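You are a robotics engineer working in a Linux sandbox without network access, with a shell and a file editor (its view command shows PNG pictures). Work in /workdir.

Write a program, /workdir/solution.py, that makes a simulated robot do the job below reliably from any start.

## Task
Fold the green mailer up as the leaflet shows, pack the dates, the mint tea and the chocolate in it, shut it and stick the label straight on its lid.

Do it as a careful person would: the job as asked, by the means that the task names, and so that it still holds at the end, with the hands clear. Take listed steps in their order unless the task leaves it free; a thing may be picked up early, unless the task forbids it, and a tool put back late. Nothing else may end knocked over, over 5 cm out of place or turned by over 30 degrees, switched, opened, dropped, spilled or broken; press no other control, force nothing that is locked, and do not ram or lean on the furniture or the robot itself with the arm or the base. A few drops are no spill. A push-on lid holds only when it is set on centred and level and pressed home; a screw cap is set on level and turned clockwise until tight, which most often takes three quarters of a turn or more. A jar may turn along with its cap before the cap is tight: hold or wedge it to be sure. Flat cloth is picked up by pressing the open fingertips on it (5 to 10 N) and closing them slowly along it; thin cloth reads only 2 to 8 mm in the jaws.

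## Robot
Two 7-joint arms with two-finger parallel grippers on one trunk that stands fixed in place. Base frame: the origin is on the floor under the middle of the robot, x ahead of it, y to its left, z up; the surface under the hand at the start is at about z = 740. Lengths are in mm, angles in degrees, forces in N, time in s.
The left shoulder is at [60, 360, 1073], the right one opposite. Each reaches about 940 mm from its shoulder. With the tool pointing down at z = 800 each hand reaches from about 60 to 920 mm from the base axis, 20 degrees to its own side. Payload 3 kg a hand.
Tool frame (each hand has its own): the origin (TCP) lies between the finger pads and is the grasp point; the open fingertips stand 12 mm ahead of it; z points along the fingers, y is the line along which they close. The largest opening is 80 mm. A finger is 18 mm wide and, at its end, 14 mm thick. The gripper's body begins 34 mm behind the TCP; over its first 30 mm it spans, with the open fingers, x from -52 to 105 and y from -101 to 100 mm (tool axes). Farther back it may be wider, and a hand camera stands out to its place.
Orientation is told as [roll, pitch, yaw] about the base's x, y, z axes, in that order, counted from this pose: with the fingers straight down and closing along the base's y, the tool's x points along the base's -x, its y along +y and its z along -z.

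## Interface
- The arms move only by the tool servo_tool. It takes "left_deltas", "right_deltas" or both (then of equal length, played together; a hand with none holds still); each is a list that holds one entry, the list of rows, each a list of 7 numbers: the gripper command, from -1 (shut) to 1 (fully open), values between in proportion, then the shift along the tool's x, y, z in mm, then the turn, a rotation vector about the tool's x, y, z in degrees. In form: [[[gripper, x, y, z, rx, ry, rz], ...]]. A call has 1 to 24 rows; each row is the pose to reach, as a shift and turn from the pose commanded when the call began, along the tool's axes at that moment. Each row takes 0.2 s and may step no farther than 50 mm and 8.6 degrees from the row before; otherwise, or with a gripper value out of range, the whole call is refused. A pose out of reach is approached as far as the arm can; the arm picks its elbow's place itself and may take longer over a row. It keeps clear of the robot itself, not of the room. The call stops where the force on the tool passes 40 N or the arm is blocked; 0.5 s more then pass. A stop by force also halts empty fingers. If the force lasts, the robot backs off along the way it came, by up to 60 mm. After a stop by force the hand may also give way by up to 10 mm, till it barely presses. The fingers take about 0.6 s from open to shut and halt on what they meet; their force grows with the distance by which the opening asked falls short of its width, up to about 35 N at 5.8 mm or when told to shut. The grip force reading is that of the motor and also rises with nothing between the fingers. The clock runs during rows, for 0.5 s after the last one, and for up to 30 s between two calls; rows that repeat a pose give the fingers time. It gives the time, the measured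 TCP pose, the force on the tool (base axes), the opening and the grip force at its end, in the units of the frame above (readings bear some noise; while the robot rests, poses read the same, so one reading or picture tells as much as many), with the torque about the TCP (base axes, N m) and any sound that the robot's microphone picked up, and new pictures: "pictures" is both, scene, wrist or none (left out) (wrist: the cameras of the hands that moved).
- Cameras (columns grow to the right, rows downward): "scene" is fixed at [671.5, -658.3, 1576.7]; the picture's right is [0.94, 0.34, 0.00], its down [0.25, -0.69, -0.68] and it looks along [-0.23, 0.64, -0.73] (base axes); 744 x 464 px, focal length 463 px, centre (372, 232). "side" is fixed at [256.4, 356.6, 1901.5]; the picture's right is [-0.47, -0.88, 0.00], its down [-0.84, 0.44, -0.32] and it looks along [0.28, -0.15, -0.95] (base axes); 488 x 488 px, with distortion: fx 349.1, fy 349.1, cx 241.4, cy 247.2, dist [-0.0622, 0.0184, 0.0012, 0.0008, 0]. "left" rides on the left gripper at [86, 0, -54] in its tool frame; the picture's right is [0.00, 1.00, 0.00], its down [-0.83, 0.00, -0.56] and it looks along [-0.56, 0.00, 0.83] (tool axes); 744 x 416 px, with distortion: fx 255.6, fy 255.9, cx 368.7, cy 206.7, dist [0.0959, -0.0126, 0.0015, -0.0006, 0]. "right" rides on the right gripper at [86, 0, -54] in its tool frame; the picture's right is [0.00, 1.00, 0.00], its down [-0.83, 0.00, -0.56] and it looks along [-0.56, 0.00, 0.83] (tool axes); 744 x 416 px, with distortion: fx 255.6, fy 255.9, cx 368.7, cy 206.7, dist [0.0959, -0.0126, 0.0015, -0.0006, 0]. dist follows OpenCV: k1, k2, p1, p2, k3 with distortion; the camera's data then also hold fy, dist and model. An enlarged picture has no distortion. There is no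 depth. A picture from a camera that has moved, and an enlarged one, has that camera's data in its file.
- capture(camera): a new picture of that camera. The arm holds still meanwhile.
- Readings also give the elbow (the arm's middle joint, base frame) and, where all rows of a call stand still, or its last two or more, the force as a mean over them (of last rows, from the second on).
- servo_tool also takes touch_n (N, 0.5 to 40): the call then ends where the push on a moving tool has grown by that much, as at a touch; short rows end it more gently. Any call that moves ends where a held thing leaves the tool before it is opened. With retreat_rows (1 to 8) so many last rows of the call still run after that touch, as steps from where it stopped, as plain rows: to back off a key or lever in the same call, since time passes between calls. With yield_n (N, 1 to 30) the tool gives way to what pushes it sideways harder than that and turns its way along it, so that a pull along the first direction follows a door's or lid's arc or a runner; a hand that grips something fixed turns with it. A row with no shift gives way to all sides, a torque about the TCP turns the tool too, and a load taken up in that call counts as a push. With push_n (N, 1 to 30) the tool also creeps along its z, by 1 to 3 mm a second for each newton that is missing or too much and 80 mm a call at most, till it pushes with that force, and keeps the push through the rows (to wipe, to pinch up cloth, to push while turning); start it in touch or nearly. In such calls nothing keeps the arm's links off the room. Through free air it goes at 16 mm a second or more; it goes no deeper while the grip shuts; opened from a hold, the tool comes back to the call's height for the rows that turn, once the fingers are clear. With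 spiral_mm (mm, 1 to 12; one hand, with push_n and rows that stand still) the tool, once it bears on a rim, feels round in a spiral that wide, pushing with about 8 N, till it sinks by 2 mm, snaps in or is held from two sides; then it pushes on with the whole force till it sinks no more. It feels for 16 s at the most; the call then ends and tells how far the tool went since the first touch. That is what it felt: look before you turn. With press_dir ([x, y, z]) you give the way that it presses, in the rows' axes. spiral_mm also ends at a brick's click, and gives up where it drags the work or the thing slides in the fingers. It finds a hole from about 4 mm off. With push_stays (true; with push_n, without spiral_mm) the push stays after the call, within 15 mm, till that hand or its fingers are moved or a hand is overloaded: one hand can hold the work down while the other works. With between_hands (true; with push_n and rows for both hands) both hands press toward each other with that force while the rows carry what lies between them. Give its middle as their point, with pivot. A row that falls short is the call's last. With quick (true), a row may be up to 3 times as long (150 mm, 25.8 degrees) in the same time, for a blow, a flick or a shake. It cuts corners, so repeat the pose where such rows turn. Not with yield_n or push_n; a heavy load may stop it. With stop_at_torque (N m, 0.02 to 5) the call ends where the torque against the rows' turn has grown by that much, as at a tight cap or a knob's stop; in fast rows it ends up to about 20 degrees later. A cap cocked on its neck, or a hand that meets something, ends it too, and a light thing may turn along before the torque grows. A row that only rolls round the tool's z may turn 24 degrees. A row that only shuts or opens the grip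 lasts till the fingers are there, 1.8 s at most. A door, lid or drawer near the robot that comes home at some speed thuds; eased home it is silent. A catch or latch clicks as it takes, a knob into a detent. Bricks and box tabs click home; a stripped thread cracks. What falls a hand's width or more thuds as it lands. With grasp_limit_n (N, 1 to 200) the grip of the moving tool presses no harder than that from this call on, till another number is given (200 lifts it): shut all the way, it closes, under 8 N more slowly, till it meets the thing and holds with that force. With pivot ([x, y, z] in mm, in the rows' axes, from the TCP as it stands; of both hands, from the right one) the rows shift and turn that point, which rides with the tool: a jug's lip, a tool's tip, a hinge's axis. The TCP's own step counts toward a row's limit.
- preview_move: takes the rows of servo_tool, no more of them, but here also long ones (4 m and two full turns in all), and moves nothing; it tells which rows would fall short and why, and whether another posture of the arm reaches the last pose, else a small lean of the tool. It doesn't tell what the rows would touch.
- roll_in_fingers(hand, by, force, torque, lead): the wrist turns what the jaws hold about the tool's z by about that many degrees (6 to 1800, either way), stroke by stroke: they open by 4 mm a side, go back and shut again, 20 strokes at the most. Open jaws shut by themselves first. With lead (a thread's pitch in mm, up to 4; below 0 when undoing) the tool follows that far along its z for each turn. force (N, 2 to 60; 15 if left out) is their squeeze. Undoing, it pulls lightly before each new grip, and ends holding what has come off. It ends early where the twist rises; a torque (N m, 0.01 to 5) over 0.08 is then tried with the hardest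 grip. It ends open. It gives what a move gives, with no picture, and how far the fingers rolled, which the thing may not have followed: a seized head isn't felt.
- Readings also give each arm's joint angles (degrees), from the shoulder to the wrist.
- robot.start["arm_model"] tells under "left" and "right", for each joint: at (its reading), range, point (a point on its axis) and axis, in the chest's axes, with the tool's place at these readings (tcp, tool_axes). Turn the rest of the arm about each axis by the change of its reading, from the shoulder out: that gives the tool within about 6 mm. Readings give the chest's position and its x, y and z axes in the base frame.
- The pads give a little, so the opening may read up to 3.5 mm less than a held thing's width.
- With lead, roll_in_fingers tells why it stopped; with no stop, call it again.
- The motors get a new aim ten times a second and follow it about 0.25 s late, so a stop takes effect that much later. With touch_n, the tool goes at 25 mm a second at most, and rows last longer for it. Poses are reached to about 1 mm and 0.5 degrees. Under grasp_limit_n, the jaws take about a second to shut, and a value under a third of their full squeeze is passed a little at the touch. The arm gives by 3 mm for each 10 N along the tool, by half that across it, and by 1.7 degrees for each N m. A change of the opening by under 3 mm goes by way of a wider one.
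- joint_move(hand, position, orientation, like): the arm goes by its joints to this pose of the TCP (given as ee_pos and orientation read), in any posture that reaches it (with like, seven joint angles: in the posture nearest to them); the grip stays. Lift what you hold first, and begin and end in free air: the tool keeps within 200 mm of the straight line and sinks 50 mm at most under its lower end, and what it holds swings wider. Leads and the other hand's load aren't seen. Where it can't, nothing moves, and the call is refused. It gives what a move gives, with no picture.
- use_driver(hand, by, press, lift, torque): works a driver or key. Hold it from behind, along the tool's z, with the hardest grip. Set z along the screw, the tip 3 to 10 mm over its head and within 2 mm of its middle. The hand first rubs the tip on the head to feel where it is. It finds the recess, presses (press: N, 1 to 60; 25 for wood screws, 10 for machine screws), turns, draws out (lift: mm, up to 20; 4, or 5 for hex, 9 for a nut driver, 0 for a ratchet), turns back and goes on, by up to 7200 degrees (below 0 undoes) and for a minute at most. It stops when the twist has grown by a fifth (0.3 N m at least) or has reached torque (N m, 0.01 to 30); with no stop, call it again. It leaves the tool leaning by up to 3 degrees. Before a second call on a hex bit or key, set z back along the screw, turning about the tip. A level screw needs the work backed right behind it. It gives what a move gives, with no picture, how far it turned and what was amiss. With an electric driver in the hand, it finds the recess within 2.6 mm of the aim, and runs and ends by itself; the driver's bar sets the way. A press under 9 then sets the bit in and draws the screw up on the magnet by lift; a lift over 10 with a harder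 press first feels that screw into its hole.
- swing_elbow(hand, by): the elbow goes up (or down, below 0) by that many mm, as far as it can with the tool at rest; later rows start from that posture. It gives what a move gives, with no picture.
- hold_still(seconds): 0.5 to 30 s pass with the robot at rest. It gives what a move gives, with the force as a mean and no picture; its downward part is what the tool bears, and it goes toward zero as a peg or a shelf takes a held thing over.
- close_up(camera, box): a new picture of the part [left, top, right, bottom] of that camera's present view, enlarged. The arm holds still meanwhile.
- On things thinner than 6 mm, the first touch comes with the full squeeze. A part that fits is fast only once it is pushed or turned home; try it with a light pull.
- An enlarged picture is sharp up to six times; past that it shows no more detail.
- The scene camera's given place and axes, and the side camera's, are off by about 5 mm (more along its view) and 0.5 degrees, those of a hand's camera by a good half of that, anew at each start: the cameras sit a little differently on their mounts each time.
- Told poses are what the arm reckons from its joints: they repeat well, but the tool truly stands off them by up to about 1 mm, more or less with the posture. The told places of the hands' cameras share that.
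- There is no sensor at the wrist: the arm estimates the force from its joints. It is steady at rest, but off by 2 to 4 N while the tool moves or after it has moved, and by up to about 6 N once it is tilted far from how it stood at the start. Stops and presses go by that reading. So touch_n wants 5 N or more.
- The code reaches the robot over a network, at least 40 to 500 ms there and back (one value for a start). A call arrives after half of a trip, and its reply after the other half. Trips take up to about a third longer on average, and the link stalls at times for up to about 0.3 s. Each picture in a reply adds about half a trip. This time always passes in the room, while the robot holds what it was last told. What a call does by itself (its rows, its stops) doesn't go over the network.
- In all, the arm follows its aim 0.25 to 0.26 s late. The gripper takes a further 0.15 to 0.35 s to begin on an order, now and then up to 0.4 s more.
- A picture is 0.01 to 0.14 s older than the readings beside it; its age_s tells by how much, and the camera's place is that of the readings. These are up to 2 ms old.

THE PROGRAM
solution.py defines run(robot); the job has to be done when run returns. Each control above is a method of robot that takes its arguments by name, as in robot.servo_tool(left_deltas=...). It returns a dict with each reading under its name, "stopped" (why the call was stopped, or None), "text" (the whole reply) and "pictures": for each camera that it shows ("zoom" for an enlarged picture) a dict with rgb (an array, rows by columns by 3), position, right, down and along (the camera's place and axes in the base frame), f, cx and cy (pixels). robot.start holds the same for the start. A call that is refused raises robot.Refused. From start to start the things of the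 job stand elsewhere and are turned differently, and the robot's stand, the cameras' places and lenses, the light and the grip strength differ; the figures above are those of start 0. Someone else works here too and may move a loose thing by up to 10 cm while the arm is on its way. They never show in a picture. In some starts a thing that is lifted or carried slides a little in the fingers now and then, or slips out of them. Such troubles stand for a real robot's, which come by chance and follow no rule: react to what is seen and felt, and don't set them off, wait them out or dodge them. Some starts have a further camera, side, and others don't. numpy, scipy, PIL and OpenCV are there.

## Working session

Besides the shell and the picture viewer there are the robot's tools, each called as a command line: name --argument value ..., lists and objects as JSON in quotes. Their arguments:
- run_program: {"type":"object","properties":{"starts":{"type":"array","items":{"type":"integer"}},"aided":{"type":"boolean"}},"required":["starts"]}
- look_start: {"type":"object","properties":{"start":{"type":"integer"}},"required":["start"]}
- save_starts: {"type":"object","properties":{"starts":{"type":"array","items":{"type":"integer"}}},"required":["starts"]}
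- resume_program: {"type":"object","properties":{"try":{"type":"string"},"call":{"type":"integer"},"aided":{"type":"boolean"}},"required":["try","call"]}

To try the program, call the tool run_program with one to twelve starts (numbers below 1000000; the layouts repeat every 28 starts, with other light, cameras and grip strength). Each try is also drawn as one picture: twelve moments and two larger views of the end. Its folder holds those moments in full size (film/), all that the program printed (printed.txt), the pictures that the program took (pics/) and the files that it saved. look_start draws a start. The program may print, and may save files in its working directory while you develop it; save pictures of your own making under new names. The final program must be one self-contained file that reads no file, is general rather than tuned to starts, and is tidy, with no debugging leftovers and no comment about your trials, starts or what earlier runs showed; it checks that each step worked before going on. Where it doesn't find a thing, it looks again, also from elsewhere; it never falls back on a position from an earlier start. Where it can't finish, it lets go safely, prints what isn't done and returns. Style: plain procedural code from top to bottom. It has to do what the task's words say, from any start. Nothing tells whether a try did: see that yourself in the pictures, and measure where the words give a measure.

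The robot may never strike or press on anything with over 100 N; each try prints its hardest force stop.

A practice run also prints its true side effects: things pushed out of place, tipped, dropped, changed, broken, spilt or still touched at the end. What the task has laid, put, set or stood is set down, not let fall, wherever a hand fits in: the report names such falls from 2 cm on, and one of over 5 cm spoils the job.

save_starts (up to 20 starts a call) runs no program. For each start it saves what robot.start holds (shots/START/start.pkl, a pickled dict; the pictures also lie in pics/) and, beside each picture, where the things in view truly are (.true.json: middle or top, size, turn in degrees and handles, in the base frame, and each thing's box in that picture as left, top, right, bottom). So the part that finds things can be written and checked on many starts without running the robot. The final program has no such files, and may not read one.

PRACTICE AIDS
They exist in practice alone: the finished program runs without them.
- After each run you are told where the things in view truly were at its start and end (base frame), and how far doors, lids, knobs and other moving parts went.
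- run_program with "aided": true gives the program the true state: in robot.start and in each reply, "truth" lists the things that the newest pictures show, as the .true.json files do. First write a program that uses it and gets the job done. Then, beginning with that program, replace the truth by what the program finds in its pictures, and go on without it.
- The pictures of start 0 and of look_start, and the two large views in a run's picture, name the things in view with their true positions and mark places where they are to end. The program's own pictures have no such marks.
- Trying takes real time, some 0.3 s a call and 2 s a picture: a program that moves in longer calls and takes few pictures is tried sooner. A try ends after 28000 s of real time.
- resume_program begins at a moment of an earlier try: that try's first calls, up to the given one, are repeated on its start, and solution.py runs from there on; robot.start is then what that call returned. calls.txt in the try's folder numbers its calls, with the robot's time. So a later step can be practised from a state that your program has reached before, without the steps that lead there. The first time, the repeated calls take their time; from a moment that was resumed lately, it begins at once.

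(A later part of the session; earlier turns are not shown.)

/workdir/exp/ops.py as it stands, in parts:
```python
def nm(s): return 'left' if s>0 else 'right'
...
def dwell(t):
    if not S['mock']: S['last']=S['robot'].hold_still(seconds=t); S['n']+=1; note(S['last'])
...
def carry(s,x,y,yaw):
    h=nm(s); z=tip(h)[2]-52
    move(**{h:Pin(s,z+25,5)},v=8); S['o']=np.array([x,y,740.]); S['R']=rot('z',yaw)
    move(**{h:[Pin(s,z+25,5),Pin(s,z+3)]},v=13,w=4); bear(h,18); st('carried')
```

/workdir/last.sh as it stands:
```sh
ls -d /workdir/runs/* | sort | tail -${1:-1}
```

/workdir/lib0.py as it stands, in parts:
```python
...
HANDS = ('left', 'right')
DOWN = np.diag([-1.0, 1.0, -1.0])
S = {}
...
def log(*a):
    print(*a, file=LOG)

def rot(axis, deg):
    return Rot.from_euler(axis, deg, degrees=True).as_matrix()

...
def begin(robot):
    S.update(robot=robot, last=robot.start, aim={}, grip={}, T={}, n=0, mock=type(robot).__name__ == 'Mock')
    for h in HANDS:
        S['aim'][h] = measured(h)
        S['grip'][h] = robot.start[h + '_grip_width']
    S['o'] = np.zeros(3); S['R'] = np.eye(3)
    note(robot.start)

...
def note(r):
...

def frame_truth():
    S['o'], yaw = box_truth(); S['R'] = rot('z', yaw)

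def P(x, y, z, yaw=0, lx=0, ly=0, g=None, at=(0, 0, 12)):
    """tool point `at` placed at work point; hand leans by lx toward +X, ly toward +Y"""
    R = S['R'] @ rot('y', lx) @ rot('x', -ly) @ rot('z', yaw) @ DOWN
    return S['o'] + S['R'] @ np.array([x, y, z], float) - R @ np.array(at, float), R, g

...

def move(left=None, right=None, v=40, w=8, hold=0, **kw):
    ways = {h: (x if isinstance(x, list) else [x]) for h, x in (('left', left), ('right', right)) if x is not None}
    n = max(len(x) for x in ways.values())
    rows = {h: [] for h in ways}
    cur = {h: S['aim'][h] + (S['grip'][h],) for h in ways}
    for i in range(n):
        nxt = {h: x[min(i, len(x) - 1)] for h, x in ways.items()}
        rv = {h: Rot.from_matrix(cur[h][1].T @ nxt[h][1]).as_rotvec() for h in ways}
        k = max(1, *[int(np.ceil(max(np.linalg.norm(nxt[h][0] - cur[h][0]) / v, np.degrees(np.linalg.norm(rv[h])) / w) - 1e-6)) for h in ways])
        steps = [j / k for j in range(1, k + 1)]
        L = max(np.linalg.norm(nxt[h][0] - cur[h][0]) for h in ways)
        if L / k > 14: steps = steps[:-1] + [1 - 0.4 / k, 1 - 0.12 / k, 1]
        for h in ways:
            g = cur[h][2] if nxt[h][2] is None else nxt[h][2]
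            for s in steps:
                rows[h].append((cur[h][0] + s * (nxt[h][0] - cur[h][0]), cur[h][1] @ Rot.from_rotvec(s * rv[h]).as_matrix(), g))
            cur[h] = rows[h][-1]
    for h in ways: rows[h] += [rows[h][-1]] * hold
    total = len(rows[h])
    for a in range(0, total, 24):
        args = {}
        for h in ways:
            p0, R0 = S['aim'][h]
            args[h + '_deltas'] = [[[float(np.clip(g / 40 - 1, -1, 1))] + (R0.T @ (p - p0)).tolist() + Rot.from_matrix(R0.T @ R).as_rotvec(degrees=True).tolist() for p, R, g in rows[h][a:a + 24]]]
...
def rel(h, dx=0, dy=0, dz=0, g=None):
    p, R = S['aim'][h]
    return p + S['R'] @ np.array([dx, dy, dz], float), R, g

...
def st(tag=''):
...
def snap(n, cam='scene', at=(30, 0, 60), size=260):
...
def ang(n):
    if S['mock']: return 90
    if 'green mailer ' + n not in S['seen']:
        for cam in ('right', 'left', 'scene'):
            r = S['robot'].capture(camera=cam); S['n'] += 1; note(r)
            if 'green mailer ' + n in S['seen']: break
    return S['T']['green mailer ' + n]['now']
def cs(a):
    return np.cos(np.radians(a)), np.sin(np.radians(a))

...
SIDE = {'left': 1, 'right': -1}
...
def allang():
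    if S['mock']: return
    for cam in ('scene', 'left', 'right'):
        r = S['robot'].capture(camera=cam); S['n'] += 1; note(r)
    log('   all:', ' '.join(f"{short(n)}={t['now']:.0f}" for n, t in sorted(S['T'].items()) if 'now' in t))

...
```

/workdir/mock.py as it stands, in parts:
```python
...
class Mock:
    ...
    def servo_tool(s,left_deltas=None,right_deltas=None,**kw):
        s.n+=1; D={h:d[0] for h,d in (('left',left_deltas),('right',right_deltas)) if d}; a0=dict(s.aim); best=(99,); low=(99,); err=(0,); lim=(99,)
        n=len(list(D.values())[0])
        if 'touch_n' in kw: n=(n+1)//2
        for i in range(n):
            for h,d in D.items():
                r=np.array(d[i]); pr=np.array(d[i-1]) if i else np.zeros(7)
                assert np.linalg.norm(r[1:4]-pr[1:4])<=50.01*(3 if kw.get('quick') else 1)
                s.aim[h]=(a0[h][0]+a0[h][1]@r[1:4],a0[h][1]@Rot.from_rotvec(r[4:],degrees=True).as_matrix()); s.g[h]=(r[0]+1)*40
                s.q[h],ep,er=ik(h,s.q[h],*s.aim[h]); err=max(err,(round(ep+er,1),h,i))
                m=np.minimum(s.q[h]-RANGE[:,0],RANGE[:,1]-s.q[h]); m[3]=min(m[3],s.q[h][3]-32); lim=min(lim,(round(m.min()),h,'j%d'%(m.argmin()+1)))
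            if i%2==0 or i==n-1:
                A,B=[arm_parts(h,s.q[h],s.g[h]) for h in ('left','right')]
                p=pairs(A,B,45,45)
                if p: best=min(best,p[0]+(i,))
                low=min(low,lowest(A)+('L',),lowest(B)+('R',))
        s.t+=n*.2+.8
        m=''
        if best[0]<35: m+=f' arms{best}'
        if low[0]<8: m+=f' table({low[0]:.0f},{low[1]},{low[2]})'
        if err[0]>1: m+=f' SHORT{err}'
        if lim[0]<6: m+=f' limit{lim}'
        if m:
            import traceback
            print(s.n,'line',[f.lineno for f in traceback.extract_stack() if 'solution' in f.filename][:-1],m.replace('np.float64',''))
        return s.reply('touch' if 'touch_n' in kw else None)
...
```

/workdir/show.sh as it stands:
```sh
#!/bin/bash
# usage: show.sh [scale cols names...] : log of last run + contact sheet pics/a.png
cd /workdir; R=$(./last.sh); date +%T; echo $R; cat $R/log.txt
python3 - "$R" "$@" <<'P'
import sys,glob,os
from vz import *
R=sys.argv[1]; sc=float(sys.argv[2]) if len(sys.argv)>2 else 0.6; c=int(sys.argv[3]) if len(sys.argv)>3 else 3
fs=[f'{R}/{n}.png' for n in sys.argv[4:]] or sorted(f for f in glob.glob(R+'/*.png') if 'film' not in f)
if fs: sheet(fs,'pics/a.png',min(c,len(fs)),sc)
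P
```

```bash
cd /workdir
cat >> exp/ops.py <<'E'
def Str(s,dz=0,g=0): return P(-30,s*99.5,50+dz,0,lx=-25,g=g)
def holdS(s):
    h=nm(s); frame_truth()
    move(**{h:[Str(s,60,50),Str(s,0,50)]},v=13); move(**{h:Str(s)},hold=3); st('straddle')
def carryS(s,x,y,yaw):
    h=nm(s); move(**{h:Str(s,12)},v=4); S['o']=np.array([x,y,740.]); S['R']=rot('z',yaw)
    move(**{h:Str(s,12)},v=13,w=4); move(**{h:Str(s,-1)},v=2); st('carried')
def LID(s,b,n,y,r,turn=0,lean=90,g=0,at=(0,0,12),yaw=None):
    """point n behind the lid plane (leaning back by b), r from the floor hinge"""
    c,k=cs(b)
    return P(51.3+r*k+n*c,s*y,1.5+r*c-n*k,s*90 if yaw is None else yaw,lx=b-turn,ly=s*lean,g=g,at=at)
def tuck(s):
    h=nm(s); frame_truth(); b=90-ang('back wall') if not S['mock'] else 5
    def T(a,y,g): return LID(s,b,-42*cs(a)[1],y,172.3+42*cs(a)[0],a,g=g)
    move(**{h:[P(0,s*190,200,0,g=50),T(0,150,50),T(0,62,50)]},v=25); move(**{h:T(0,62,0)},hold=3); st('pinch')
    move(**{h:[T(a,62,0) for a in range(6,103,6)]}); dwell(4); st('100'); snap('t1')
    move(**{h:[T(a,62,0) for a in range(96,59,-6)]}); move(**{h:T(60,62,40)},hold=3); move(**{h:T(60,130,40)},v=13); st('rest')
    def V(n,r,g): return LID(s,b,n,30,r,0,10,g)
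    move(**{h:[LID(s,b,-20,130,250,0,60,40),V(-14,240,40)]})
    move(**{h:[V(-14,210,40),V(-14,140,40)]},v=6); st('down'); snap('t2')
    move(**{h:[V(2-g/2,140,g) for g in (34,28,22,16,10)]},hold=2); dwell(5); st('squeezed')
    move(**{h:[V(2-g/2,140,g) for g in (16,22,28,34,40)]+[V(-14,140,40),V(-14,215,40)]},v=8); st('rest'); allang()
def wing(s):
    h=nm(s); frame_truth(); b=90-ang('back wall') if not S['mock'] else 5
    def A(a,r): return LID(s,b,-r*cs(a)[1]+1.5*cs(a)[0],92+r*cs(a)[0]+1.5*cs(a)[1],130,at=(0,s*15,12))
    def Q(n,y,g): return LID(s,b,n,y,130,g=g)
    move(**{h:[LID(s,b,30,200,240,0,50),Q(30,190,0),Q(28,144,0)]},v=25)
    move(**{h:[A(a,52) for a in range(0,91,10)]+[Q(-45,80,0),Q(-45,62,0)]},v=5); dwell(2); st('pushed'); snap('w1'+h)
    move(**{h:[Q(-45,100,0),Q(-45,140,0),Q(-31,140,80),Q(-31,140,80),Q(-31,140,80)]},v=10); st('rest')
    move(**{h:Q(-31,56,80)},v=7); st('in')
    move(**{h:[Q(2-g/2,56,g) for g in range(72,7,-8)]},hold=2); dwell(5); st('squeezed')
    move(**{h:[Q(3-g/2,56,g) for g in range(16,81,8)]+[Q(-34,140,80)]},v=10); st('rest'); allang()
E
cat > exp/e23.py <<'E'
def run(robot):
    begin(robot); frame_truth(); s=-1; h=nm(s); k=nm(-s)
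    move(**{h:P(-30,s*220,180,0,g=50)})
    move(**{k:[rel(k,g=30),rel(k),rel(k),rel(k,dz=70,dx=-8),P(-90,-s*100,130,s*90)]},v=20)
    holdS(-s); carryS(-s,570,40,0)
    tuck(s); wing(s)
    move(**{h:[P(-40,s*200,150,0,lx=-25,g=50)]})
    move(**{k:[rel(k,g=40),rel(k),rel(k),rel(k,dz=70,dx=-20),P(-40,-s*200,150,0)]},v=20)
    holdS(s); wing(-s); snap('z')
E
cat lib0.py exp/ops.py exp/e23.py > solution.py; python3 mock.py 039:52
```

```text
3 line [338, 305]  limit(4, 'left', 'j4')
6 line [338, 308]  arms(-23.2, 'l6', 'body', 12)
7 line [338, 308]  arms(-14.7, 'l6', 'body', 0)
8 line [339, 316]  arms(-13.9, 'l6', 'body', 2)
9 line [339, 316]  arms(-11.6, 'l6', 'body', 1)
10 line [339, 316]  arms(-11.6, 'l6', 'body', 0)
11 line [339, 317]  arms(-25.8, 'l7', 'body', 16)
12 line [339, 318]  arms(-26.0, 'l7', 'body', 2)
13 line [339, 318]  arms(-25.6, 'l7', 'body', 0)
14 line [339, 318]  arms(-25.1, 'l7', 'tip-', 2)
15 line [339, 320]  arms(-31.6, 'l4', 'l5a', 17) SHORT((2.7), 'right', 14) limit(0, 'right', 'j7')
16 line [339, 321]  arms(-44.4, 'l6', 'body', 14) limit(0, 'right', 'j7')
17 line [339, 322]  arms(-44.8, 'l6', 'body', 0) limit(0, 'right', 'j7')
18 line [339, 323]  arms(-44.8, 'l6', 'body', 4) limit(0, 'right', 'j7')
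19 line [339, 328]  arms(-36.1, 'l6', 'body', 0) limit(5, 'right', 'j7')
20 line [339, 329]  arms(-26.1, 'body', 'tip+', 23)
21 line [339, 329]  arms(-26.1, 'body', 'fin+', 0)
22 line [339, 330]  arms(-26.1, 'body', 'fin+', 0)
23 line [339, 331]  arms(-25.5, 'body', 'body', 11)
24 line [339, 332]  arms(-26.2, 'body', 'fin-', 6)
25 line [339, 333]  arms(-26.2, 'body', 'body', 2)
26 line [340]  arms(-44.2, 'l6', 'body', 17)
27 line [341]  arms(-42.3, 'l6', 'body', 0)
calls 37 time 121
```

```bash
cd /workdir && sed -i "s/^def frame_truth():/def frame_truth():\n    if S['mock'] and S['o'].any(): return/" lib0.py && sed -i "s/P(-30,s\*220,180,0,g=50)/P(30,s*400,200,0,g=50)/" exp/e23.py && cat lib0.py exp/ops.py exp/e23.py > solution.py; sed -i "s/m.replace('np.float64',''))/m.replace('np.float64',''),{h[0]:s.q[h].round().astype(int).tolist() for h in D})/" mock.py; python3 mock.py 039:52
```

```text
3 line [339, 306]  limit(4, 'left', 'j4') {'l': [67, 23, -43, 147, 149, 7, -119]}
15 line [340, 321]  limit(2, 'right', 'j7') {'r': [23, 26, 8, 94, 9, 59, 117]}
16 line [340, 322]  limit(2, 'right', 'j7') {'r': [28, 33, 4, 100, 12, 48, 113]}
18 line [340, 324]  arms(34.8, 'l7', 'body', 4) limit(5, 'right', 'j7') {'r': [31, 28, 0, 96, 13, 57, 114]}
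calls 36 time 120
```

```bash
cd /workdir && sed -i "s/def V(n,r,g): return LID(s,b,n,30,r,0,10,g)/def V(n,r,g): return LID(s,b,n,62,r,0,40,g)/" exp/ops.py && cat lib0.py exp/ops.py exp/e23.py > solution.py; python3 mock.py 039:52
```

```text
3 line [339, 306]  limit(4, 'left', 'j4') {'l': [67, 23, -43, 147, 149, 7, -119]}
calls 36 time 119
```

resume_program --try "039_start5" --call 169 --aided true

```text
start 5: the program ran to its end; ended at 580 s after 57 calls; force stops 1, the hardest at 40 N; side effects: parcel right side is still touched; parcel right inner is still touched; picture: runs/040_start5/film.png
truly, at the start (base frame, mm): green mailer middle [445.0, 16.0, 741.0], turned -88.0 degrees; dates middle [592.0, 603.0, 757.0], turned -13.0 degrees; green mailer inside top [449.0, 16.0, 743.0], turned -88.0 degrees; mint tea middle [573.0, 520.0, 757.0], turned -13.0 degrees; chocolate middle [553.0, 438.0, 757.0], turned -13.0 degrees; label middle [482.0, -319.0, 815.0], turned -104.0 degrees; green mailer back wall middle [533.0, 19.0, 741.0], turned to -0.0 degrees (shut 90.0, open 0.0); green mailer lid middle [619.0, 22.0, 741.0], turned to -0.0 degrees (shut 90.0, open 0.0); green mailer right back ear middle [535.0, -104.0, 741.0], turned to 0.0 degrees (shut 90.0, open 0.0); green mailer right lid wing middle [622.0, -97.0, 741.0], turned to 0.0 degrees (shut 90.0, open 0.0); green mailer left back ear middle [527.0, 142.0, 741.0], turned to 0.0 degrees (shut 90.0, open 0.0); green mailer right outer wall middle [449.0, -124.0, 741.0], turned to -0.0 degrees (shut 90.0, open 0.0); green mailer left lid wing middle [614.0, 141.0, 741.0], turned to 0.0 degrees (shut 90.0, open 0.0); green mailer front wall middle [357.0, 13.0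, 741.0], turned to -0.0 degrees (shut 90.0, open 0.0); green mailer left outer wall middle [440.0, 156.0, 741.0], turned to -0.0 degrees (shut 90.0, open 0.0); green mailer tuck flap middle [702.0, 25.0, 741.0], turned to -0.0 degrees (shut 90.0, open 0.0)
truly, at the end (base frame, mm): green mailer middle [563.0, 41.0, 742.0], turned -90.0 degrees; dates middle [592.0, 603.0, 757.0], turned -13.0 degrees; mint tea middle [573.0, 520.0, 757.0], turned -13.0 degrees; chocolate middle [553.0, 438.0, 757.0], turned -13.0 degrees; label middle [482.0, -320.0, 815.0], turned -104.0 degrees; green mailer right front ear middle [534.0, -59.0, 777.0], turned to 89.4 degrees (shut 90.0, open 0.0); green mailer right wall top middle [563.0, -59.0, 815.0], turned to 87.3 degrees (shut 90.0, open 0.0); green mailer right inner wall middle [563.0, -56.0, 779.0], turned to 93.1 degrees (shut 90.0, open 0.0); green mailer right outer wall middle [563.0, -62.0, 778.0], turned to 89.7 degrees (shut 90.0, open 0.0); green mailer right back ear middle [596.0, -59.0, 779.0], turned to 89.4 degrees (shut 90.0, open 0.0); green mailer right lid wing middle [602.0, -54.0, 865.0], turned to 81.9 degrees (shut 90.0, open 0.0); green mailer front wall middle [511.0, 41.0, 778.0], turned to 88.3 degrees (shut 90.0, open 0.0); green mailer left wall top middle [563.0, 141.0, 815.0], turned to 86.9 degrees (shut 90.0, open 0.0); green mailer back wall middle [619.0, 41.0, 778.0], turned to 82.8 degrees (shut 90.0, open 0.0); green mailer left lid wing middle [627.0, 160.0, 863.0], turned to 3.7 degrees (shut 90.0, open 0.0); green mailer left front ear middle [533.0, 141.0, 777.0], turned to 89.4 degrees (shut 90.0, open 0.0)
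truly, parts that move: green mailer back wall turns from 90 (shut) to 0 (open) degrees: -0 at the start, -0 to 85.2 on the way, 82.8 at the end; green mailer lid turns from 90 (shut) to 0 (open) degrees: -0 at the start, -1.3 to 3.5 on the way, 1.5 at the end; green mailer right back ear turns from 90 (shut) to 0 (open) degrees: 0 at the start, -20.6 to 131.7 on the way, 89.4 at the end; green mailer right lid wing turns from 90 (shut) to 0 (open) degrees: 0 at the start, -3 to 144.6 on the way, 81.9 at the end; green mailer left back ear turns from 90 (shut) to 0 (open) degrees: 0 at the start, 0 to 89.4 on the way, 89.4 at the end; green mailer right outer wall turns from 90 (shut) to 0 (open) degrees: -0 at the start, -0 to 90.3 on the way, 89.7 at the end; green mailer left lid wing turns from 90 (shut) to 0 (open) degrees: 0 at the start, 0 to 3.7 on the way, 3.7 at the end; green mailer front wall turns from 90 (shut) to 0 (open) degrees: -0 at the start, -0 to 91 on the way, 88.3 at the end
```

```bash
cd /workdir && ./show.sh 0.6 3 | cut -c1-170
```

```text
14:01:54
/workdir/runs/040_start5
[4] straddle t=443 L[-31.9,100.7,44.1] F[0,-2,1] g9 R[30.5,-399.5,201.0] F[1,-3,1] g49 box[-6,1,1] y-89 t0 BW=85 FW=89 LFE=90 LIW=91 LLW=4 LOW=90 LWT=89 RFE=89 RIW=90 ROW
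[7] carried t=451 L[-31.8,100.8,44.1] F[1,-1,5] g9 R[-65.6,-240.5,201.1] F[1,-5,2] g49 box[-6,1,2] y-90 t0
[10] pinch t=460 L[-25.9,99.8,44.0] F[3,1,4] g9 R[71.2,-61.8,216.0] F[0,-7,1] g3 box[-1,0,2] y-90 t0
[12] 100 t=469 R[25.4,-61.7,169.2] F[0,-6,2] g3 box[1,0,1] y-89 t0 BW=83 L=4 RLW=-3 ROW=89 RWT=89 TF=100
[17] rest t=476 R[33.4,-129.4,198.5] F[3,-5,0] g40 box[-1,0,1] y-90 t0 L=1 RLW=1 TF=58
[19] down t=484 R[49.7,-61.4,143.9] F[-1,-6,6] g40 box[0,0,1] y-90 t0 L=0 RBE=89 TF=137
[22] squeezed t=492 R[61.5,-61.7,142.4] F[0,-5,-1] g10 BW=84 TF=169
[23] rest t=496 R[57.2,-61.8,217.8] F[1,-5,1] g40 L=-1 TF=101
   all: BW=84 FW=89 LFE=90 LIW=92 LLW=4 LOW=90 LWT=89 L=-1 RBE=89 RFE=89 RIW=90 RLW=1 ROW=89 RWT=89 TF=101
[30] pushed t=512 R[19.7,-62.1,136.1] F[0,-7,-1] g0 box[0,1,3] y-89 t1 BW=89 L=0 RLW=144
[32] rest t=516 R[34.1,-139.8,135.2] F[2,-7,0] g80 box[0,0,1] y-90 t0 BW=88 RLW=82
[33] in t=519 R[33.6,-55.6,135.1] F[1,-7,-1] g80 L=-1
[35] squeezed t=528 L[-24.9,97.3,43.9] F[7,-8,4] g10 R[58.5,-50.0,134.5] F[-8,1,4] g51 box[9,0,2] y-85 t0 BW=82 LIW=92 LWT=88 L=2 RLW=87 RWT=88
[36] rest t=532 L[-26.4,99.5,44.0] F[1,-2,2] g9 R[30.9,-139.8,135.7] F[3,-7,0] g80 box[-1,-1,2] y-90 t0 RIW=92 RLW=82
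   all: BW=83 FW=88 LBE=89 LFE=89 LIW=92 LLW=4 LOW=90 LWT=88 L=2 RBE=89 RFE=89 RIW=92 RLW=82 ROW=90 RWT=88 TF=101
   ! 41 left hand out of reach, approached as far as the arm can: row 13 (row 13: joint 5, 6 at its end (1 is at the s
[43] straddle t=547 L[-42.8,153.5,127.3] F[1,1,-2] g40 R[-29.2,-99.7,50.5] F[2,-3,2] g9 box[0,0,2] y-90 t0 LWT=87 RIW=93
   ! 44 left hand out of reach, approached as far as the arm can: row 1 (row 1: joint 5, 6 at its end (1 is at the sho
[47] pushed t=559 L[-26.0,225.8,46.5] F[0,-1,0] g0
[49] rest t=563 L[-41.9,212.2,122.5] F[1,0,0] g80
[50] in t=566 L[-24.6,211.4,41.0] F[-1,1,0] g80
[52] squeezed t=574 L[-24.3,183.0,41.1] F[1,1,0] g8 LBE=89
[53] rest t=579 L[-41.9,215.2,122.4] F[2,2,-1] g80
   all: BW=83 FW=88 LBE=89 LFE=89 LIW=92 LLW=4 LOW=89 LWT=87 L=2 RBE=89 RFE=89 RIW=93 RLW=82 ROW=90 RWT=87 TF=101
```

View /workdir/pics/a.png

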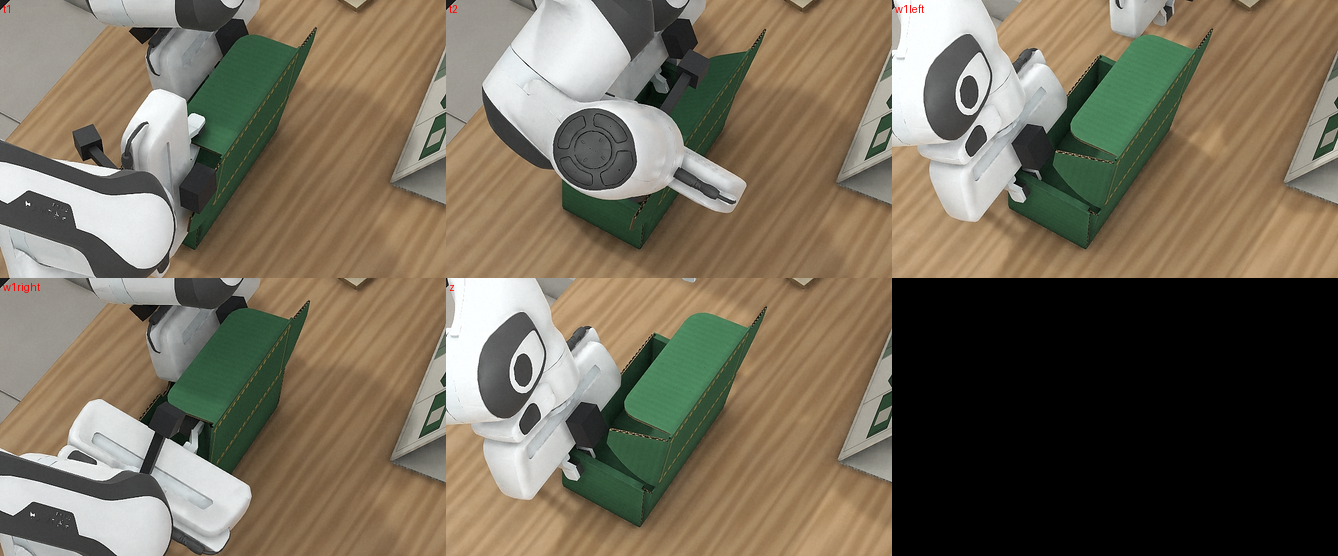

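```bash
cd /workdir
python3 - <<'P'
s=open('exp/ops.py').read()
a=s.index("    move(**{h:[A(a,52)")
s=s[:a]+'''    move(**{h:[A(a,52) for a in range(0,91,10)]+[Q(-55,80,0),Q(-48,56,0),Q(-29,56,0)]},v=5); dwell(5); st('pushed')
    move(**{h:[Q(-50,56,0),Q(-55,100,0),Q(-55,140,0)]},v=10); st('rest')
def jm(h,pose,like=None):
    o=Rot.from_matrix(pose[1]@DOWN).as_euler('xyz',degrees=True).tolist(); s=SIDE[h]
    S['last']=S['robot'].joint_move(hand=h,position=pose[0].tolist(),orientation=o,like=like or [-15*s,0,0,130,0,50,-15*s]); S['n']+=1; note(S['last']); S['aim'][h]=pose[:2]
def lid_back(s):
    h=nm(s); frame_truth()
    def C(a,r=97): return P(58+r*cs(a)[0]-24,s*45,74+r*cs(a)[1]-46,-s*90,g=0)
    way=[P(-15,s*45,134,-s*90,g=0),P(25,s*45,130,-s*90)]+[C(a) for a in range(90,24,-8)]
    move(**{h:[P(-30,s*160,200,-s*90,g=0),P(-30,s*60,190,-s*90),P(-28,s*55,136,-s*90)]},v=25)
    for i in (0,3,6): move(**{h:way[i:i+(3 if i<6 else 9)]},v=6); st('back')
    dwell(5); st('held'); snap('lb')
    move(**{h:way[:1:-1]+[P(20,s*60,200,-s*90)]},v=10); st('rest'); allang()
def pack(name,i):
    h='left'; t=S['T'][name]; o,R=S['o'],S['R']; lean=(15,6,0)[i]
    yaw=(t['yaw']-90+135)%180-135
    S['o']=np.array(t['centre'][:2]+[749.]); S['R']=rot('z',yaw)
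    G=lambda z,g:P(0,44,z,-90,ly=lean,g=g)
    move(left=[G(170,66),G(30,66)],v=40); move(left=G(4,66),v=6); move(left=G(4,0),hold=3,grasp_limit_n=20); st('grip')
    move(left=G(170,0),v=25); S['o'],S['R']=o,R
    z=(36,36,40)[i]; B=lambda z,g:P(3,43,z,-90,g=g)
    move(left=[B(180,0),B(100,0)],v=30); frame_truth(); move(left=[B(100,0),B(z,0)],v=5); st('in'); snap('p%d'%i); log(S['T'][name])
    w=S['last']['left_grip_width']
    move(left=B(z,w+7),hold=3,grasp_limit_n=200); move(left=B(100,w+7),v=8); move(left=B(180,w+7)); st('out'); log(S['T'][name])
'''
open('exp/ops.py','w').write(s)
P
cat > exp/e24.py <<'E'
def run(robot):
    begin(robot); frame_truth(); s=-1; h=nm(s); k=nm(-s); S['grip']['left']=0
    wing(s)
    move(**{h:[P(-40,s*200,150,0,lx=-25,g=50)]})
    move(**{k:[rel(k,g=40),rel(k),rel(k),rel(k,dz=70,dx=-20),rel(k,dz=170,dx=-20,dy=80)]},v=20)
    log(S['last']['left_joint angles']); jm(k,P(-20,230,240)); log(S['last']['left_joint angles'])
    holdS(s); wing(-s); allang()
    lid_back(1)
    for i,n in enumerate(('mint tea','dates','chocolate')): log(S['T'][n]); pack(n,i)
    snap('z')
E
cat lib0.py exp/ops.py exp/e24.py > solution.py
```

```text
(no output)
```

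resume_program --try "040_start5" --call 205 --aided true

```text
start 5: the program ran to its end; ended at 685 s after 63 calls; force stops 0; side effects: parcel right side is still touched; parcel right inner is still touched; picture: runs/041_start5/film.png
truly, at the start (base frame, mm): green mailer middle [445.0, 16.0, 741.0], turned -88.0 degrees; dates middle [592.0, 603.0, 757.0], turned -13.0 degrees; green mailer inside top [449.0, 16.0, 743.0], turned -88.0 degrees; mint tea middle [573.0, 520.0, 757.0], turned -13.0 degrees; chocolate middle [553.0, 438.0, 757.0], turned -13.0 degrees; label middle [482.0, -319.0, 815.0], turned -104.0 degrees; green mailer back wall middle [533.0, 19.0, 741.0], turned to -0.0 degrees (shut 90.0, open 0.0); green mailer lid middle [619.0, 22.0, 741.0], turned to -0.0 degrees (shut 90.0, open 0.0); green mailer right back ear middle [535.0, -104.0, 741.0], turned to 0.0 degrees (shut 90.0, open 0.0); green mailer right lid wing middle [622.0, -97.0, 741.0], turned to 0.0 degrees (shut 90.0, open 0.0); green mailer left back ear middle [527.0, 142.0, 741.0], turned to 0.0 degrees (shut 90.0, open 0.0); green mailer right outer wall middle [449.0, -124.0, 741.0], turned to -0.0 degrees (shut 90.0, open 0.0); green mailer left lid wing middle [614.0, 141.0, 741.0], turned to 0.0 degrees (shut 90.0, open 0.0); green mailer front wall middle [357.0, 13.0, 741.0], turned to -0.0 degrees (shut 90.0, open 0.0); green mailer left outer wall middle [440.0, 156.0, 741.0], turned to -0.0 degrees (shut 90.0, open 0.0); green mailer tuck flap middle [702.0, 25.0, 741.0], turned to -0.0 degrees (shut 90.0, open 0.0)
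truly, at the end (base frame, mm): green mailer middle [564.0, 42.0, 742.0], turned -90.0 degrees; dates middle [592.0, 603.0, 757.0], turned -13.0 degrees; green mailer inside top [568.0, 42.0, 743.0], turned -90.0 degrees; mint tea middle [573.0, 520.0, 757.0], turned -13.0 degrees; chocolate middle [553.0, 438.0, 757.0], turned -13.0 degrees; label middle [482.0, -320.0, 815.0], turned -104.0 degrees; green mailer right front ear middle [533.0, -58.0, 777.0], turned to 89.4 degrees (shut 90.0, open 0.0); green mailer right wall top middle [564.0, -58.0, 815.0], turned to 86.1 degrees (shut 90.0, open 0.0); green mailer right inner wall middle [564.0, -55.0, 779.0], turned to 94.3 degrees (shut 90.0, open 0.0); green mailer right outer wall middle [564.0, -62.0, 778.0], turned to 89.7 degrees (shut 90.0, open 0.0); green mailer right back ear middle [597.0, -59.0, 779.0], turned to 89.4 degrees (shut 90.0, open 0.0); green mailer front wall middle [511.0, 42.0, 778.0], turned to 87.7 degrees (shut 90.0, open 0.0); green mailer right lid wing middle [609.0, -51.0, 868.0], turned to 89.6 degrees (shut 90.0, open 0.0); green mailer back wall middle [620.0, 42.0, 778.0], turned to 82.8 degrees (shut 90.0, open 0.0); green mailer lid middle [636.0, 42.0, 863.0], turned to -5.8 degrees (shut 90.0, open 0.0); green mailer tuck flap middle [614.0, 42.0, 916.0], turned to 94.0 degrees (shut 90.0, open 0.0)
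truly, parts that move: green mailer back wall turns from 90 (shut) to 0 (open) degrees: -0 at the start, -0 to 84.6 on the way, 82.8 at the end; green mailer lid turns from 90 (shut) to 0 (open) degrees: -0 at the start, -16.7 to 3.5 on the way, -5.8 at the end; green mailer right back ear turns from 90 (shut) to 0 (open) degrees: 0 at the start, 0 to 90 on the way, 89.4 at the end; green mailer right lid wing turns from 90 (shut) to 0 (open) degrees: 0 at the start, -3 to 152 on the way, 89.6 at the end; green mailer left back ear turns from 90 (shut) to 0 (open) degrees: 0 at the start, 0 to 90 on the way, 89.4 at the end; green mailer right outer wall turns from 90 (shut) to 0 (open) degrees: -0 at the start, -0 to 90.3 on the way, 89.7 at the end; green mailer left lid wing turns from 90 (shut) to 0 (open) degrees: 0 at the start, 0 to 151.8 on the way, 88.9 at the end; green mailer front wall turns from 90 (shut) to 0 (open) degrees: -0 at the start, -0 to 89.3 on the way, 87.7 at the end
```

```bash
cd /workdir && ./show.sh 0.6 3 | cut -c1-170
```

```text
14:11:50
/workdir/runs/041_start5
[4] pushed t=551 L[-24.8,100.9,44.0] F[1,1,3] g9 R[39.3,-56.1,133.7] F[0,-8,-1] g0 box[1,1,1] y-90 t0 BW=83 FW=88 LBE=89 LFE=89 LIW=93 LOW=90 LWT=88 L=-3 RBE=89 RLW=152 R
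[5] rest t=554 R[13.7,-140.2,137.3] F[1,-7,1] g0 RLW=90
[12.1, 8.6, 14.5, 123.9, 152.4, -27.9, -131.8]
[-1.8, -3.7, 12.2, 135.5, 1.4, 48.2, 9.5]
[10] straddle t=574 L[-21.2,229.3,240.0] F[1,0,1] g40 R[-30.2,-99.3,50.2] F[0,-3,2] g9 L=-1 RFE=89 RIW=93
[14] pushed t=594 L[38.6,56.5,134.6] F[-2,0,-1] g0 box[1,0,2] y-91 t0 LLW=152 L=-4
[15] rest t=597 L[13.2,140.1,137.1] F[0,0,0] g0 box[0,0,2] y-90 t0 LLW=89
   all: BW=83 FW=88 LBE=89 LFE=89 LIW=93 LLW=89 LOW=90 LWT=87 L=-4 RBE=89 RFE=89 RIW=93 RLW=90 ROW=90 RWT=87 TF=101
   ! 19 left hand out of reach, approached as far as the arm can: row 20 (row 20: joint 5, 6 at its end (1 is at the s
   ! 21 left hand out of reach, approached as far as the arm can: row 9 (row 9: joint 5, 6 at its end (1 is at the sho
[21] back t=608 L[14.2,70.8,136.8] F[-2,1,-2] g0 box[2,-1,2] y-91 t0 L=-8 TF=104
   ! 22 left hand out of reach, approached as far as the arm can: row 3 (row 3: joint 5, 6 at its end (1 is at the sho
[22] back t=610 L[20.8,69.1,137.7] F[-2,2,-2] g0 R[-29.8,-99.6,50.3] F[4,-4,1] g9 box[3,-1,2] y-92 t0 L=-11 TF=105
   ! 23 left hand out of reach, approached as far as the arm can: row 4 (row 4: joint 5, 6 at its end (1 is at the sho
[23] back t=611 L[32.6,66.1,134.6] F[-3,4,1] g0 box[4,-1,3] y-92 t1 L=-17 TF=110
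[24] held t=617
[28] rest t=625 L[-96.1,120.0,221.2] F[0,-1,0] g0 box[0,1,2] y-90 t0 L=-6 RIW=94 TF=94
   all: BW=83 FW=88 LBE=89 LFE=89 LIW=93 LLW=89 LOW=90 LWT=87 L=-6 RBE=89 RFE=89 RIW=94 RLW=90 ROW=90 RWT=87 TF=94
{'name': 'mint tea', 'centre': [573.0, 520.0, 757.0], 'size': [110.0, 46.0, 16.0], 'yaw': -13.0, 'tilt': 0, 'foot_top_z': [749.0, 765.0]}
   ! 32 left hand out of reach, approached as far as the arm can: row 2 (row 2: joint 5, 6 at its end (1 is at the sho
[34] grip t=633 L[322.8,-4.2,189.0] F[-2,0,-1] g0 R[572.0,91.7,41.3] F[3,1,3] g9 RWT=87
   ! 35 left hand out of reach, approached as far as the arm can: row 2 (row 2: joint 5, 6 at its end (1 is at the sho
   ! 36 left hand out of reach, approached as far as the arm can: row 1 (row 1: joint 5, 6 at its end (1 is at the sho
[37] in t=639 L[-50.2,151.6,170.8] F[1,0,1] g0 R[-30.3,-100.0,50.3] F[0,-4,4] g9 LWT=87
{'name': 'mint tea', 'centre': [573.0, 520.0, 757.0], 'size': [110.0, 46.0, 16.0], 'yaw': -13.0, 'tilt': 0, 'foot_top_z': [749.0, 765.0]}
   ! 41 left hand out of reach, approached as far as the arm can: row 1 (row 1: joint 5, 6 at its end (1 is at the sho
[41] out t=645 L[-72.7,157.5,236.5] F[2,0,-1] g8
{'name': 'mint tea', 'centre': [573.0, 520.0, 757.0], 'size': [110.0, 46.0, 16.0], 'yaw': -13.0, 'tilt': 0, 'foot_top_z': [749.0, 765.0]}
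{'name': 'dates', 'centre': [592.0, 603.0, 757.0], 'size': [120.0, 45.0, 16.0], 'yaw': -13.0, 'tilt': 0, 'foot_top_z': [749.0, 765.0]}
   ! 42 left hand out of reach, approached as far as the arm can: row 1 (row 1: joint 5, 6 at its end (1 is at the sho
[44] grip t=652 L[395.4,8.7,207.9] F[0,-1,0] g0 R[657.2,91.9,41.3] F[3,1,5] g9
   ! 45 left hand out of reach, approached as far as the arm can: row 2 (row 2: joint 5, 6 at its end (1 is at the sho
   ! 46 left hand out of reach, approached as far as the arm can: row 1 (row 1: joint 5, 6 at its end (1 is at the sho
[48] in t=659 L[-30.5,162.5,186.1] F[1,0,0] g0 R[-30.3,-99.9,50.3] F[0,-3,4] g9
{'name': 'dates', 'centre': [592.0, 603.0, 757.0], 'size': [120.0, 45.0, 16.0], 'yaw': -13.0, 'tilt': 0, 'foot_top_z': [749.0, 765.0]}
   ! 52 left hand out of reach, approached as far as the arm can: row 1 (row 1: joint 5, 6 at its end (1 is at the sho
[52] out t=665 L[-57.7,170.8,256.9] F[3,1,-1] g8
{'name': 'dates', 'centre': [592.0, 603.0, 757.0], 'size': [120.0, 45.0, 16.0], 'yaw': -13.0, 'tilt': 0, 'foot_top_z': [749.0, 765.0]}
{'name': 'chocolate', 'centre': [553.0, 438.0, 757.0], 'size': [120.0, 42.0, 16.0], 'yaw': -13.0, 'tilt': 0, 'foot_top_z': [749.0, 765.0]}
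   ! 53 left hand out of reach, approached as far as the arm can: row 2 (row 2: joint 5, 6 at its end (1 is at the sho
[55] grip t=673 L[205.7,24.4,229.2] F[-1,2,-1] g0 R[487.6,92.8,41.3] F[2,3,3] g9
   ! 56 left hand out of reach, approached as far as the arm can: row 2 (row 2: joint 5, 6 at its end (1 is at the sho
   ! 57 left hand out of reach, approached as far as the arm can: row 1 (row 1: joint 5, 6 at its end (1 is at the sho
[58] in t=678 L[-16.4,184.3,213.9] F[0,-1,0] g0 R[-30.3,-100.0,50.3] F[1,-4,4] g9
{'name': 'chocolate', 'centre': [553.0, 438.0, 757.0], 'size': [120.0, 42.0, 16.0], 'yaw': -13.0, 'tilt': 0, 'foot_top_z': [749.0, 765.0]}
   ! 62 left hand out of reach, approached as far as the arm can: row 1 (row 1: joint 5, 6 at its end (1 is at the sho
[62] out t=684 L[-41.8,191.5,269.0] F[3,1,-1] g8
{'name': 'chocolate', 'centre': [553.0, 438.0, 757.0], 'size': [120.0, 42.0, 16.0], 'yaw': -13.0, 'tilt': 0, 'foot_top_z': [749.0, 765.0]}
```

View /workdir/pics/a.png

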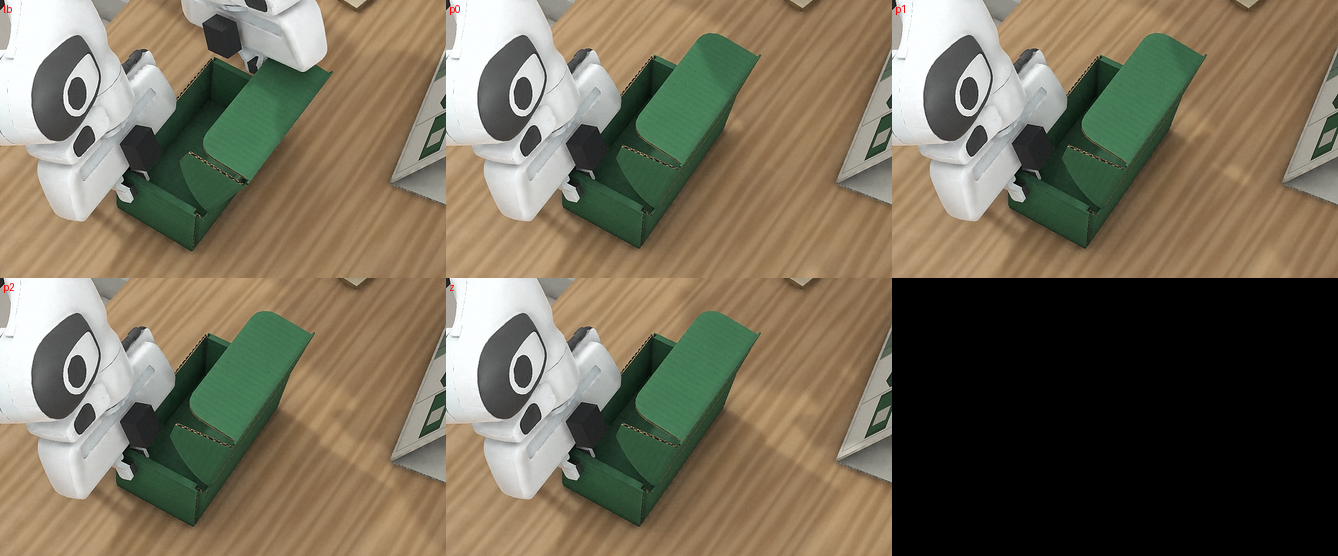

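```bash
cd /workdir && python3 - <<'P'
s=open('lib0.py').read()
s=s.replace("def move(left=None","""def split(h, R):
    u = -R[:, 2]; ax = np.cross([0, 0, 1.], u); n = np.linalg.norm(ax)
    lean = ax / max(n, 1e-9) * np.degrees(np.arctan2(n, u[2]))
    Y = Rot.from_rotvec(-lean, degrees=True).as_matrix() @ R @ DOWN
    mid = -50 if h == 'left' else 50
    return np.array([lean[0], lean[1], (np.degrees(np.arctan2(Y[1, 0], Y[0, 0])) - mid + 180) % 360 - 180 + mid])

def join(a):
    return Rot.from_rotvec([a[0], a[1], 0], degrees=True).as_matrix() @ rot('z', a[2]) @ DOWN

def move(left=None""")
s=s.replace("rv = {h: Rot.from_matrix(cur[h][1].T @ nxt[h][1]).as_rotvec() for h in ways}","""a0 = {h: split(h, cur[h][1]) for h in ways}; da = {h: split(h, nxt[h][1]) - a0[h] for h in ways}
        rv = {h: 8 * max(Rot.from_matrix(join(a0[h] + j / 8 * da[h]).T @ join(a0[h] + (j + 1) / 8 * da[h])).magnitude() for j in (0, 3, 7)) for h in ways}""")
s=s.replace("cur[h][1] @ Rot.from_rotvec(s * rv[h]).as_matrix(), g))","join(a0[h] + s * da[h]), g))")
s=s.replace("        for h in ways:\n            p, R, g = rows","        if 'out of reach' in r['text']: log([r[h + '_joint angles'] for h in HANDS]); raise SystemError('reach')\n        for h in ways:\n            p, R, g = rows")
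open('lib0.py','w').write(s)
s=open('exp/ops.py').read()
s=s.replace("log(S['T'][name])","gd(name)")+'''def gd(n):
    t=S['T'][n]; log('   ',n,np.round(S['R'].T@(np.array(t['centre'])-S['o'])),t['yaw'],t['tilt'],t['foot_top_z'],n in S['seen'])
'''
open('exp/ops.py','w').write(s)
P
cat > exp/e24.py <<'E'
def run(robot):
    begin(robot); frame_truth(); S['grip']['right']=0; allang()
    lid_back(1)
    for i,n in enumerate(('dates','chocolate','mint tea')): pack(n,i)
    snap('z')
E
cat lib0.py exp/ops.py exp/e24.py > solution.py; python3 mock.py 041:18
```

```text
2 line [370, 351]  arms(30.6, 'blk', 'body', 13) {'l': [9, 16, 20, 128, -9, 37, -55]}
3 line [370, 352]  arms(22.6, 'body', 'plug', 8) {'l': [9, 26, 18, 115, -12, 41, -55]}
4 line [370, 352]  arms(23.7, 'body', 'plug', 0) {'l': [9, 32, 17, 107, -13, 43, -56]}
6 line [370, 354]  arms(23.1, 'body', 'plug', 16) {'l': [6, 17, 22, 118, -8, 47, -58]}
8 line [371, 360]  limit(5, 'left', 'j7') {'l': [-32, 43, 13, 98, -21, 55, -199]}
12 line [371, 363]  arms(17.2, 'body', 'plug', 23) {'l': [8, 25, 21, 121, -15, 36, -51]}
13 line [371, 363]  arms(16.9, 'body', 'plug', 0) {'l': [8, 26, 20, 121, -15, 36, -51]}
14 line [371, 363]  arms(12.4, 'l7', 'body', 13) {'l': [10, 34, 17, 120, -19, 29, -48]}
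15 line [371, 365]  arms(12.4, 'l7', 'body', 0) {'l': [10, 34, 17, 120, -20, 29, -48]}
16 line [371, 365]  arms(13.3, 'l7', 'body', 0) {'l': [7, 26, 21, 121, -15, 36, -51]}
17 line [371, 365]  arms(24.5, 'body', 'plug', 0) {'l': [5, 17, 24, 120, -10, 45, -55]}
22 line [371, 363]  arms(16.9, 'body', 'plug', 19) {'l': [6, 26, 22, 121, -16, 36, -50]}
23 line [371, 363]  arms(12.4, 'l7', 'body', 13) {'l': [10, 34, 18, 120, -20, 29, -48]}
24 line [371, 365]  arms(12.4, 'l7', 'body', 0) {'l': [10, 34, 18, 120, -20, 29, -48]}
25 line [371, 365]  arms(13.3, 'l7', 'body', 0) {'l': [7, 26, 22, 121, -16, 36, -51]}
26 line [371, 365]  arms(24.5, 'body', 'plug', 0) {'l': [4, 17, 25, 120, -10, 45, -55]}
31 line [371, 363]  arms(16.9, 'body', 'plug', 21) {'l': [5, 26, 23, 121, -17, 36, -50]}
32 line [371, 363]  arms(13.0, 'l7', 'body', 12) {'l': [9, 34, 19, 120, -21, 30, -47]}
33 line [371, 365]  arms(13.0, 'l7', 'body', 0) {'l': [9, 34, 19, 120, -21, 30, -47]}
34 line [371, 365]  arms(13.7, 'l7', 'body', 0) {'l': [6, 26, 22, 121, -16, 36, -50]}
35 line [371, 365]  arms(24.5, 'body', 'plug', 0) {'l': [4, 17, 26, 120, -10, 45, -54]}
calls 35 time 103
```

resume_program --try "041_start5" --call 223 --aided true

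```text
start 5: the program ran to its end; ended at 717 s after 48 calls; force stops 0; side effects: parcel dates broken; parcel right side is still touched; parcel right inner is still touched; picture: runs/042_start5/film.png
truly, at the start (base frame, mm): green mailer middle [445.0, 16.0, 741.0], turned -88.0 degrees; dates middle [592.0, 603.0, 757.0], turned -13.0 degrees; green mailer inside top [449.0, 16.0, 743.0], turned -88.0 degrees; mint tea middle [573.0, 520.0, 757.0], turned -13.0 degrees; chocolate middle [553.0, 438.0, 757.0], turned -13.0 degrees; label middle [482.0, -319.0, 815.0], turned -104.0 degrees; green mailer back wall middle [533.0, 19.0, 741.0], turned to -0.0 degrees (shut 90.0, open 0.0); green mailer lid middle [619.0, 22.0, 741.0], turned to -0.0 degrees (shut 90.0, open 0.0); green mailer right back ear middle [535.0, -104.0, 741.0], turned to 0.0 degrees (shut 90.0, open 0.0); green mailer right lid wing middle [622.0, -97.0, 741.0], turned to 0.0 degrees (shut 90.0, open 0.0); green mailer left back ear middle [527.0, 142.0, 741.0], turned to 0.0 degrees (shut 90.0, open 0.0); green mailer right outer wall middle [449.0, -124.0, 741.0], turned to -0.0 degrees (shut 90.0, open 0.0); green mailer left lid wing middle [614.0, 141.0, 741.0], turned to 0.0 degrees (shut 90.0, open 0.0); green mailer front wall middle [357.0, 13.0, 741.0], turned to -0.0 degrees (shut 90.0, open 0.0); green mailer left outer wall middle [440.0, 156.0, 741.0], turned to -0.0 degrees (shut 90.0, open 0.0); green mailer tuck flap middle [702.0, 25.0, 741.0], turned to -0.0 degrees (shut 90.0, open 0.0)
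truly, at the end (base frame, mm): green mailer middle [564.0, 41.0, 742.0], turned -90.0 degrees; dates middle [568.0, 45.0, 751.0], turned 90.0 degrees; green mailer inside top [568.0, 41.0, 743.0], turned -90.0 degrees; mint tea middle [569.0, 40.0, 783.0], turned 90.0 degrees; chocolate middle [568.0, 42.0, 767.0], turned 91.0 degrees; label middle [482.0, -320.0, 815.0], turned -104.0 degrees; green mailer right front ear middle [534.0, -59.0, 777.0], turned to 89.4 degrees (shut 90.0, open 0.0); green mailer right wall top middle [564.0, -59.0, 815.0], turned to 85.7 degrees (shut 90.0, open 0.0); green mailer right inner wall middle [564.0, -56.0, 779.0], turned to 94.6 degrees (shut 90.0, open 0.0); green mailer right outer wall middle [564.0, -62.0, 778.0], turned to 89.7 degrees (shut 90.0, open 0.0); green mailer right back ear middle [597.0, -59.0, 779.0], turned to 89.4 degrees (shut 90.0, open 0.0); green mailer front wall middle [511.0, 41.0, 778.0], turned to 88.0 degrees (shut 90.0, open 0.0); green mailer left lid wing middle [658.0, 133.0, 859.0], turned to 89.1 degrees (shut 90.0, open 0.0); green mailer left wall top middle [564.0, 141.0, 815.0], turned to 86.6 degrees (shut 90.0, open 0.0); green mailer back wall middle [620.0, 41.0, 778.0], turned to 82.7 degrees (shut 90.0, open 0.0); green mailer right lid wing middle [658.0, -51.0, 859.0], turned to 89.6 degrees (shut 90.0, open 0.0)
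truly, parts that move: green mailer back wall turns from 90 (shut) to 0 (open) degrees: -0 at the start, -0 to 82.9 on the way, 82.7 at the end; green mailer lid turns from 90 (shut) to 0 (open) degrees: -0 at the start, -95.5 to 2.6 on the way, -57.9 at the end; green mailer right back ear turns from 90 (shut) to 0 (open) degrees: 0 at the start, 0 to 89.4 on the way, 89.4 at the end; green mailer right lid wing turns from 90 (shut) to 0 (open) degrees: 0 at the start, 0 to 152 on the way, 89.6 at the end; green mailer left back ear turns from 90 (shut) to 0 (open) degrees: 0 at the start, 0 to 89.4 on the way, 89.4 at the end; green mailer right outer wall turns from 90 (shut) to 0 (open) degrees: -0 at the start, -0 to 89.7 on the way, 89.7 at the end; green mailer left lid wing turns from 90 (shut) to 0 (open) degrees: 0 at the start, 0 to 153.3 on the way, 89.1 at the end; green mailer front wall turns from 90 (shut) to 0 (open) degrees: -0 at the start, -0 to 88.4 on the way, 88 at the end
```

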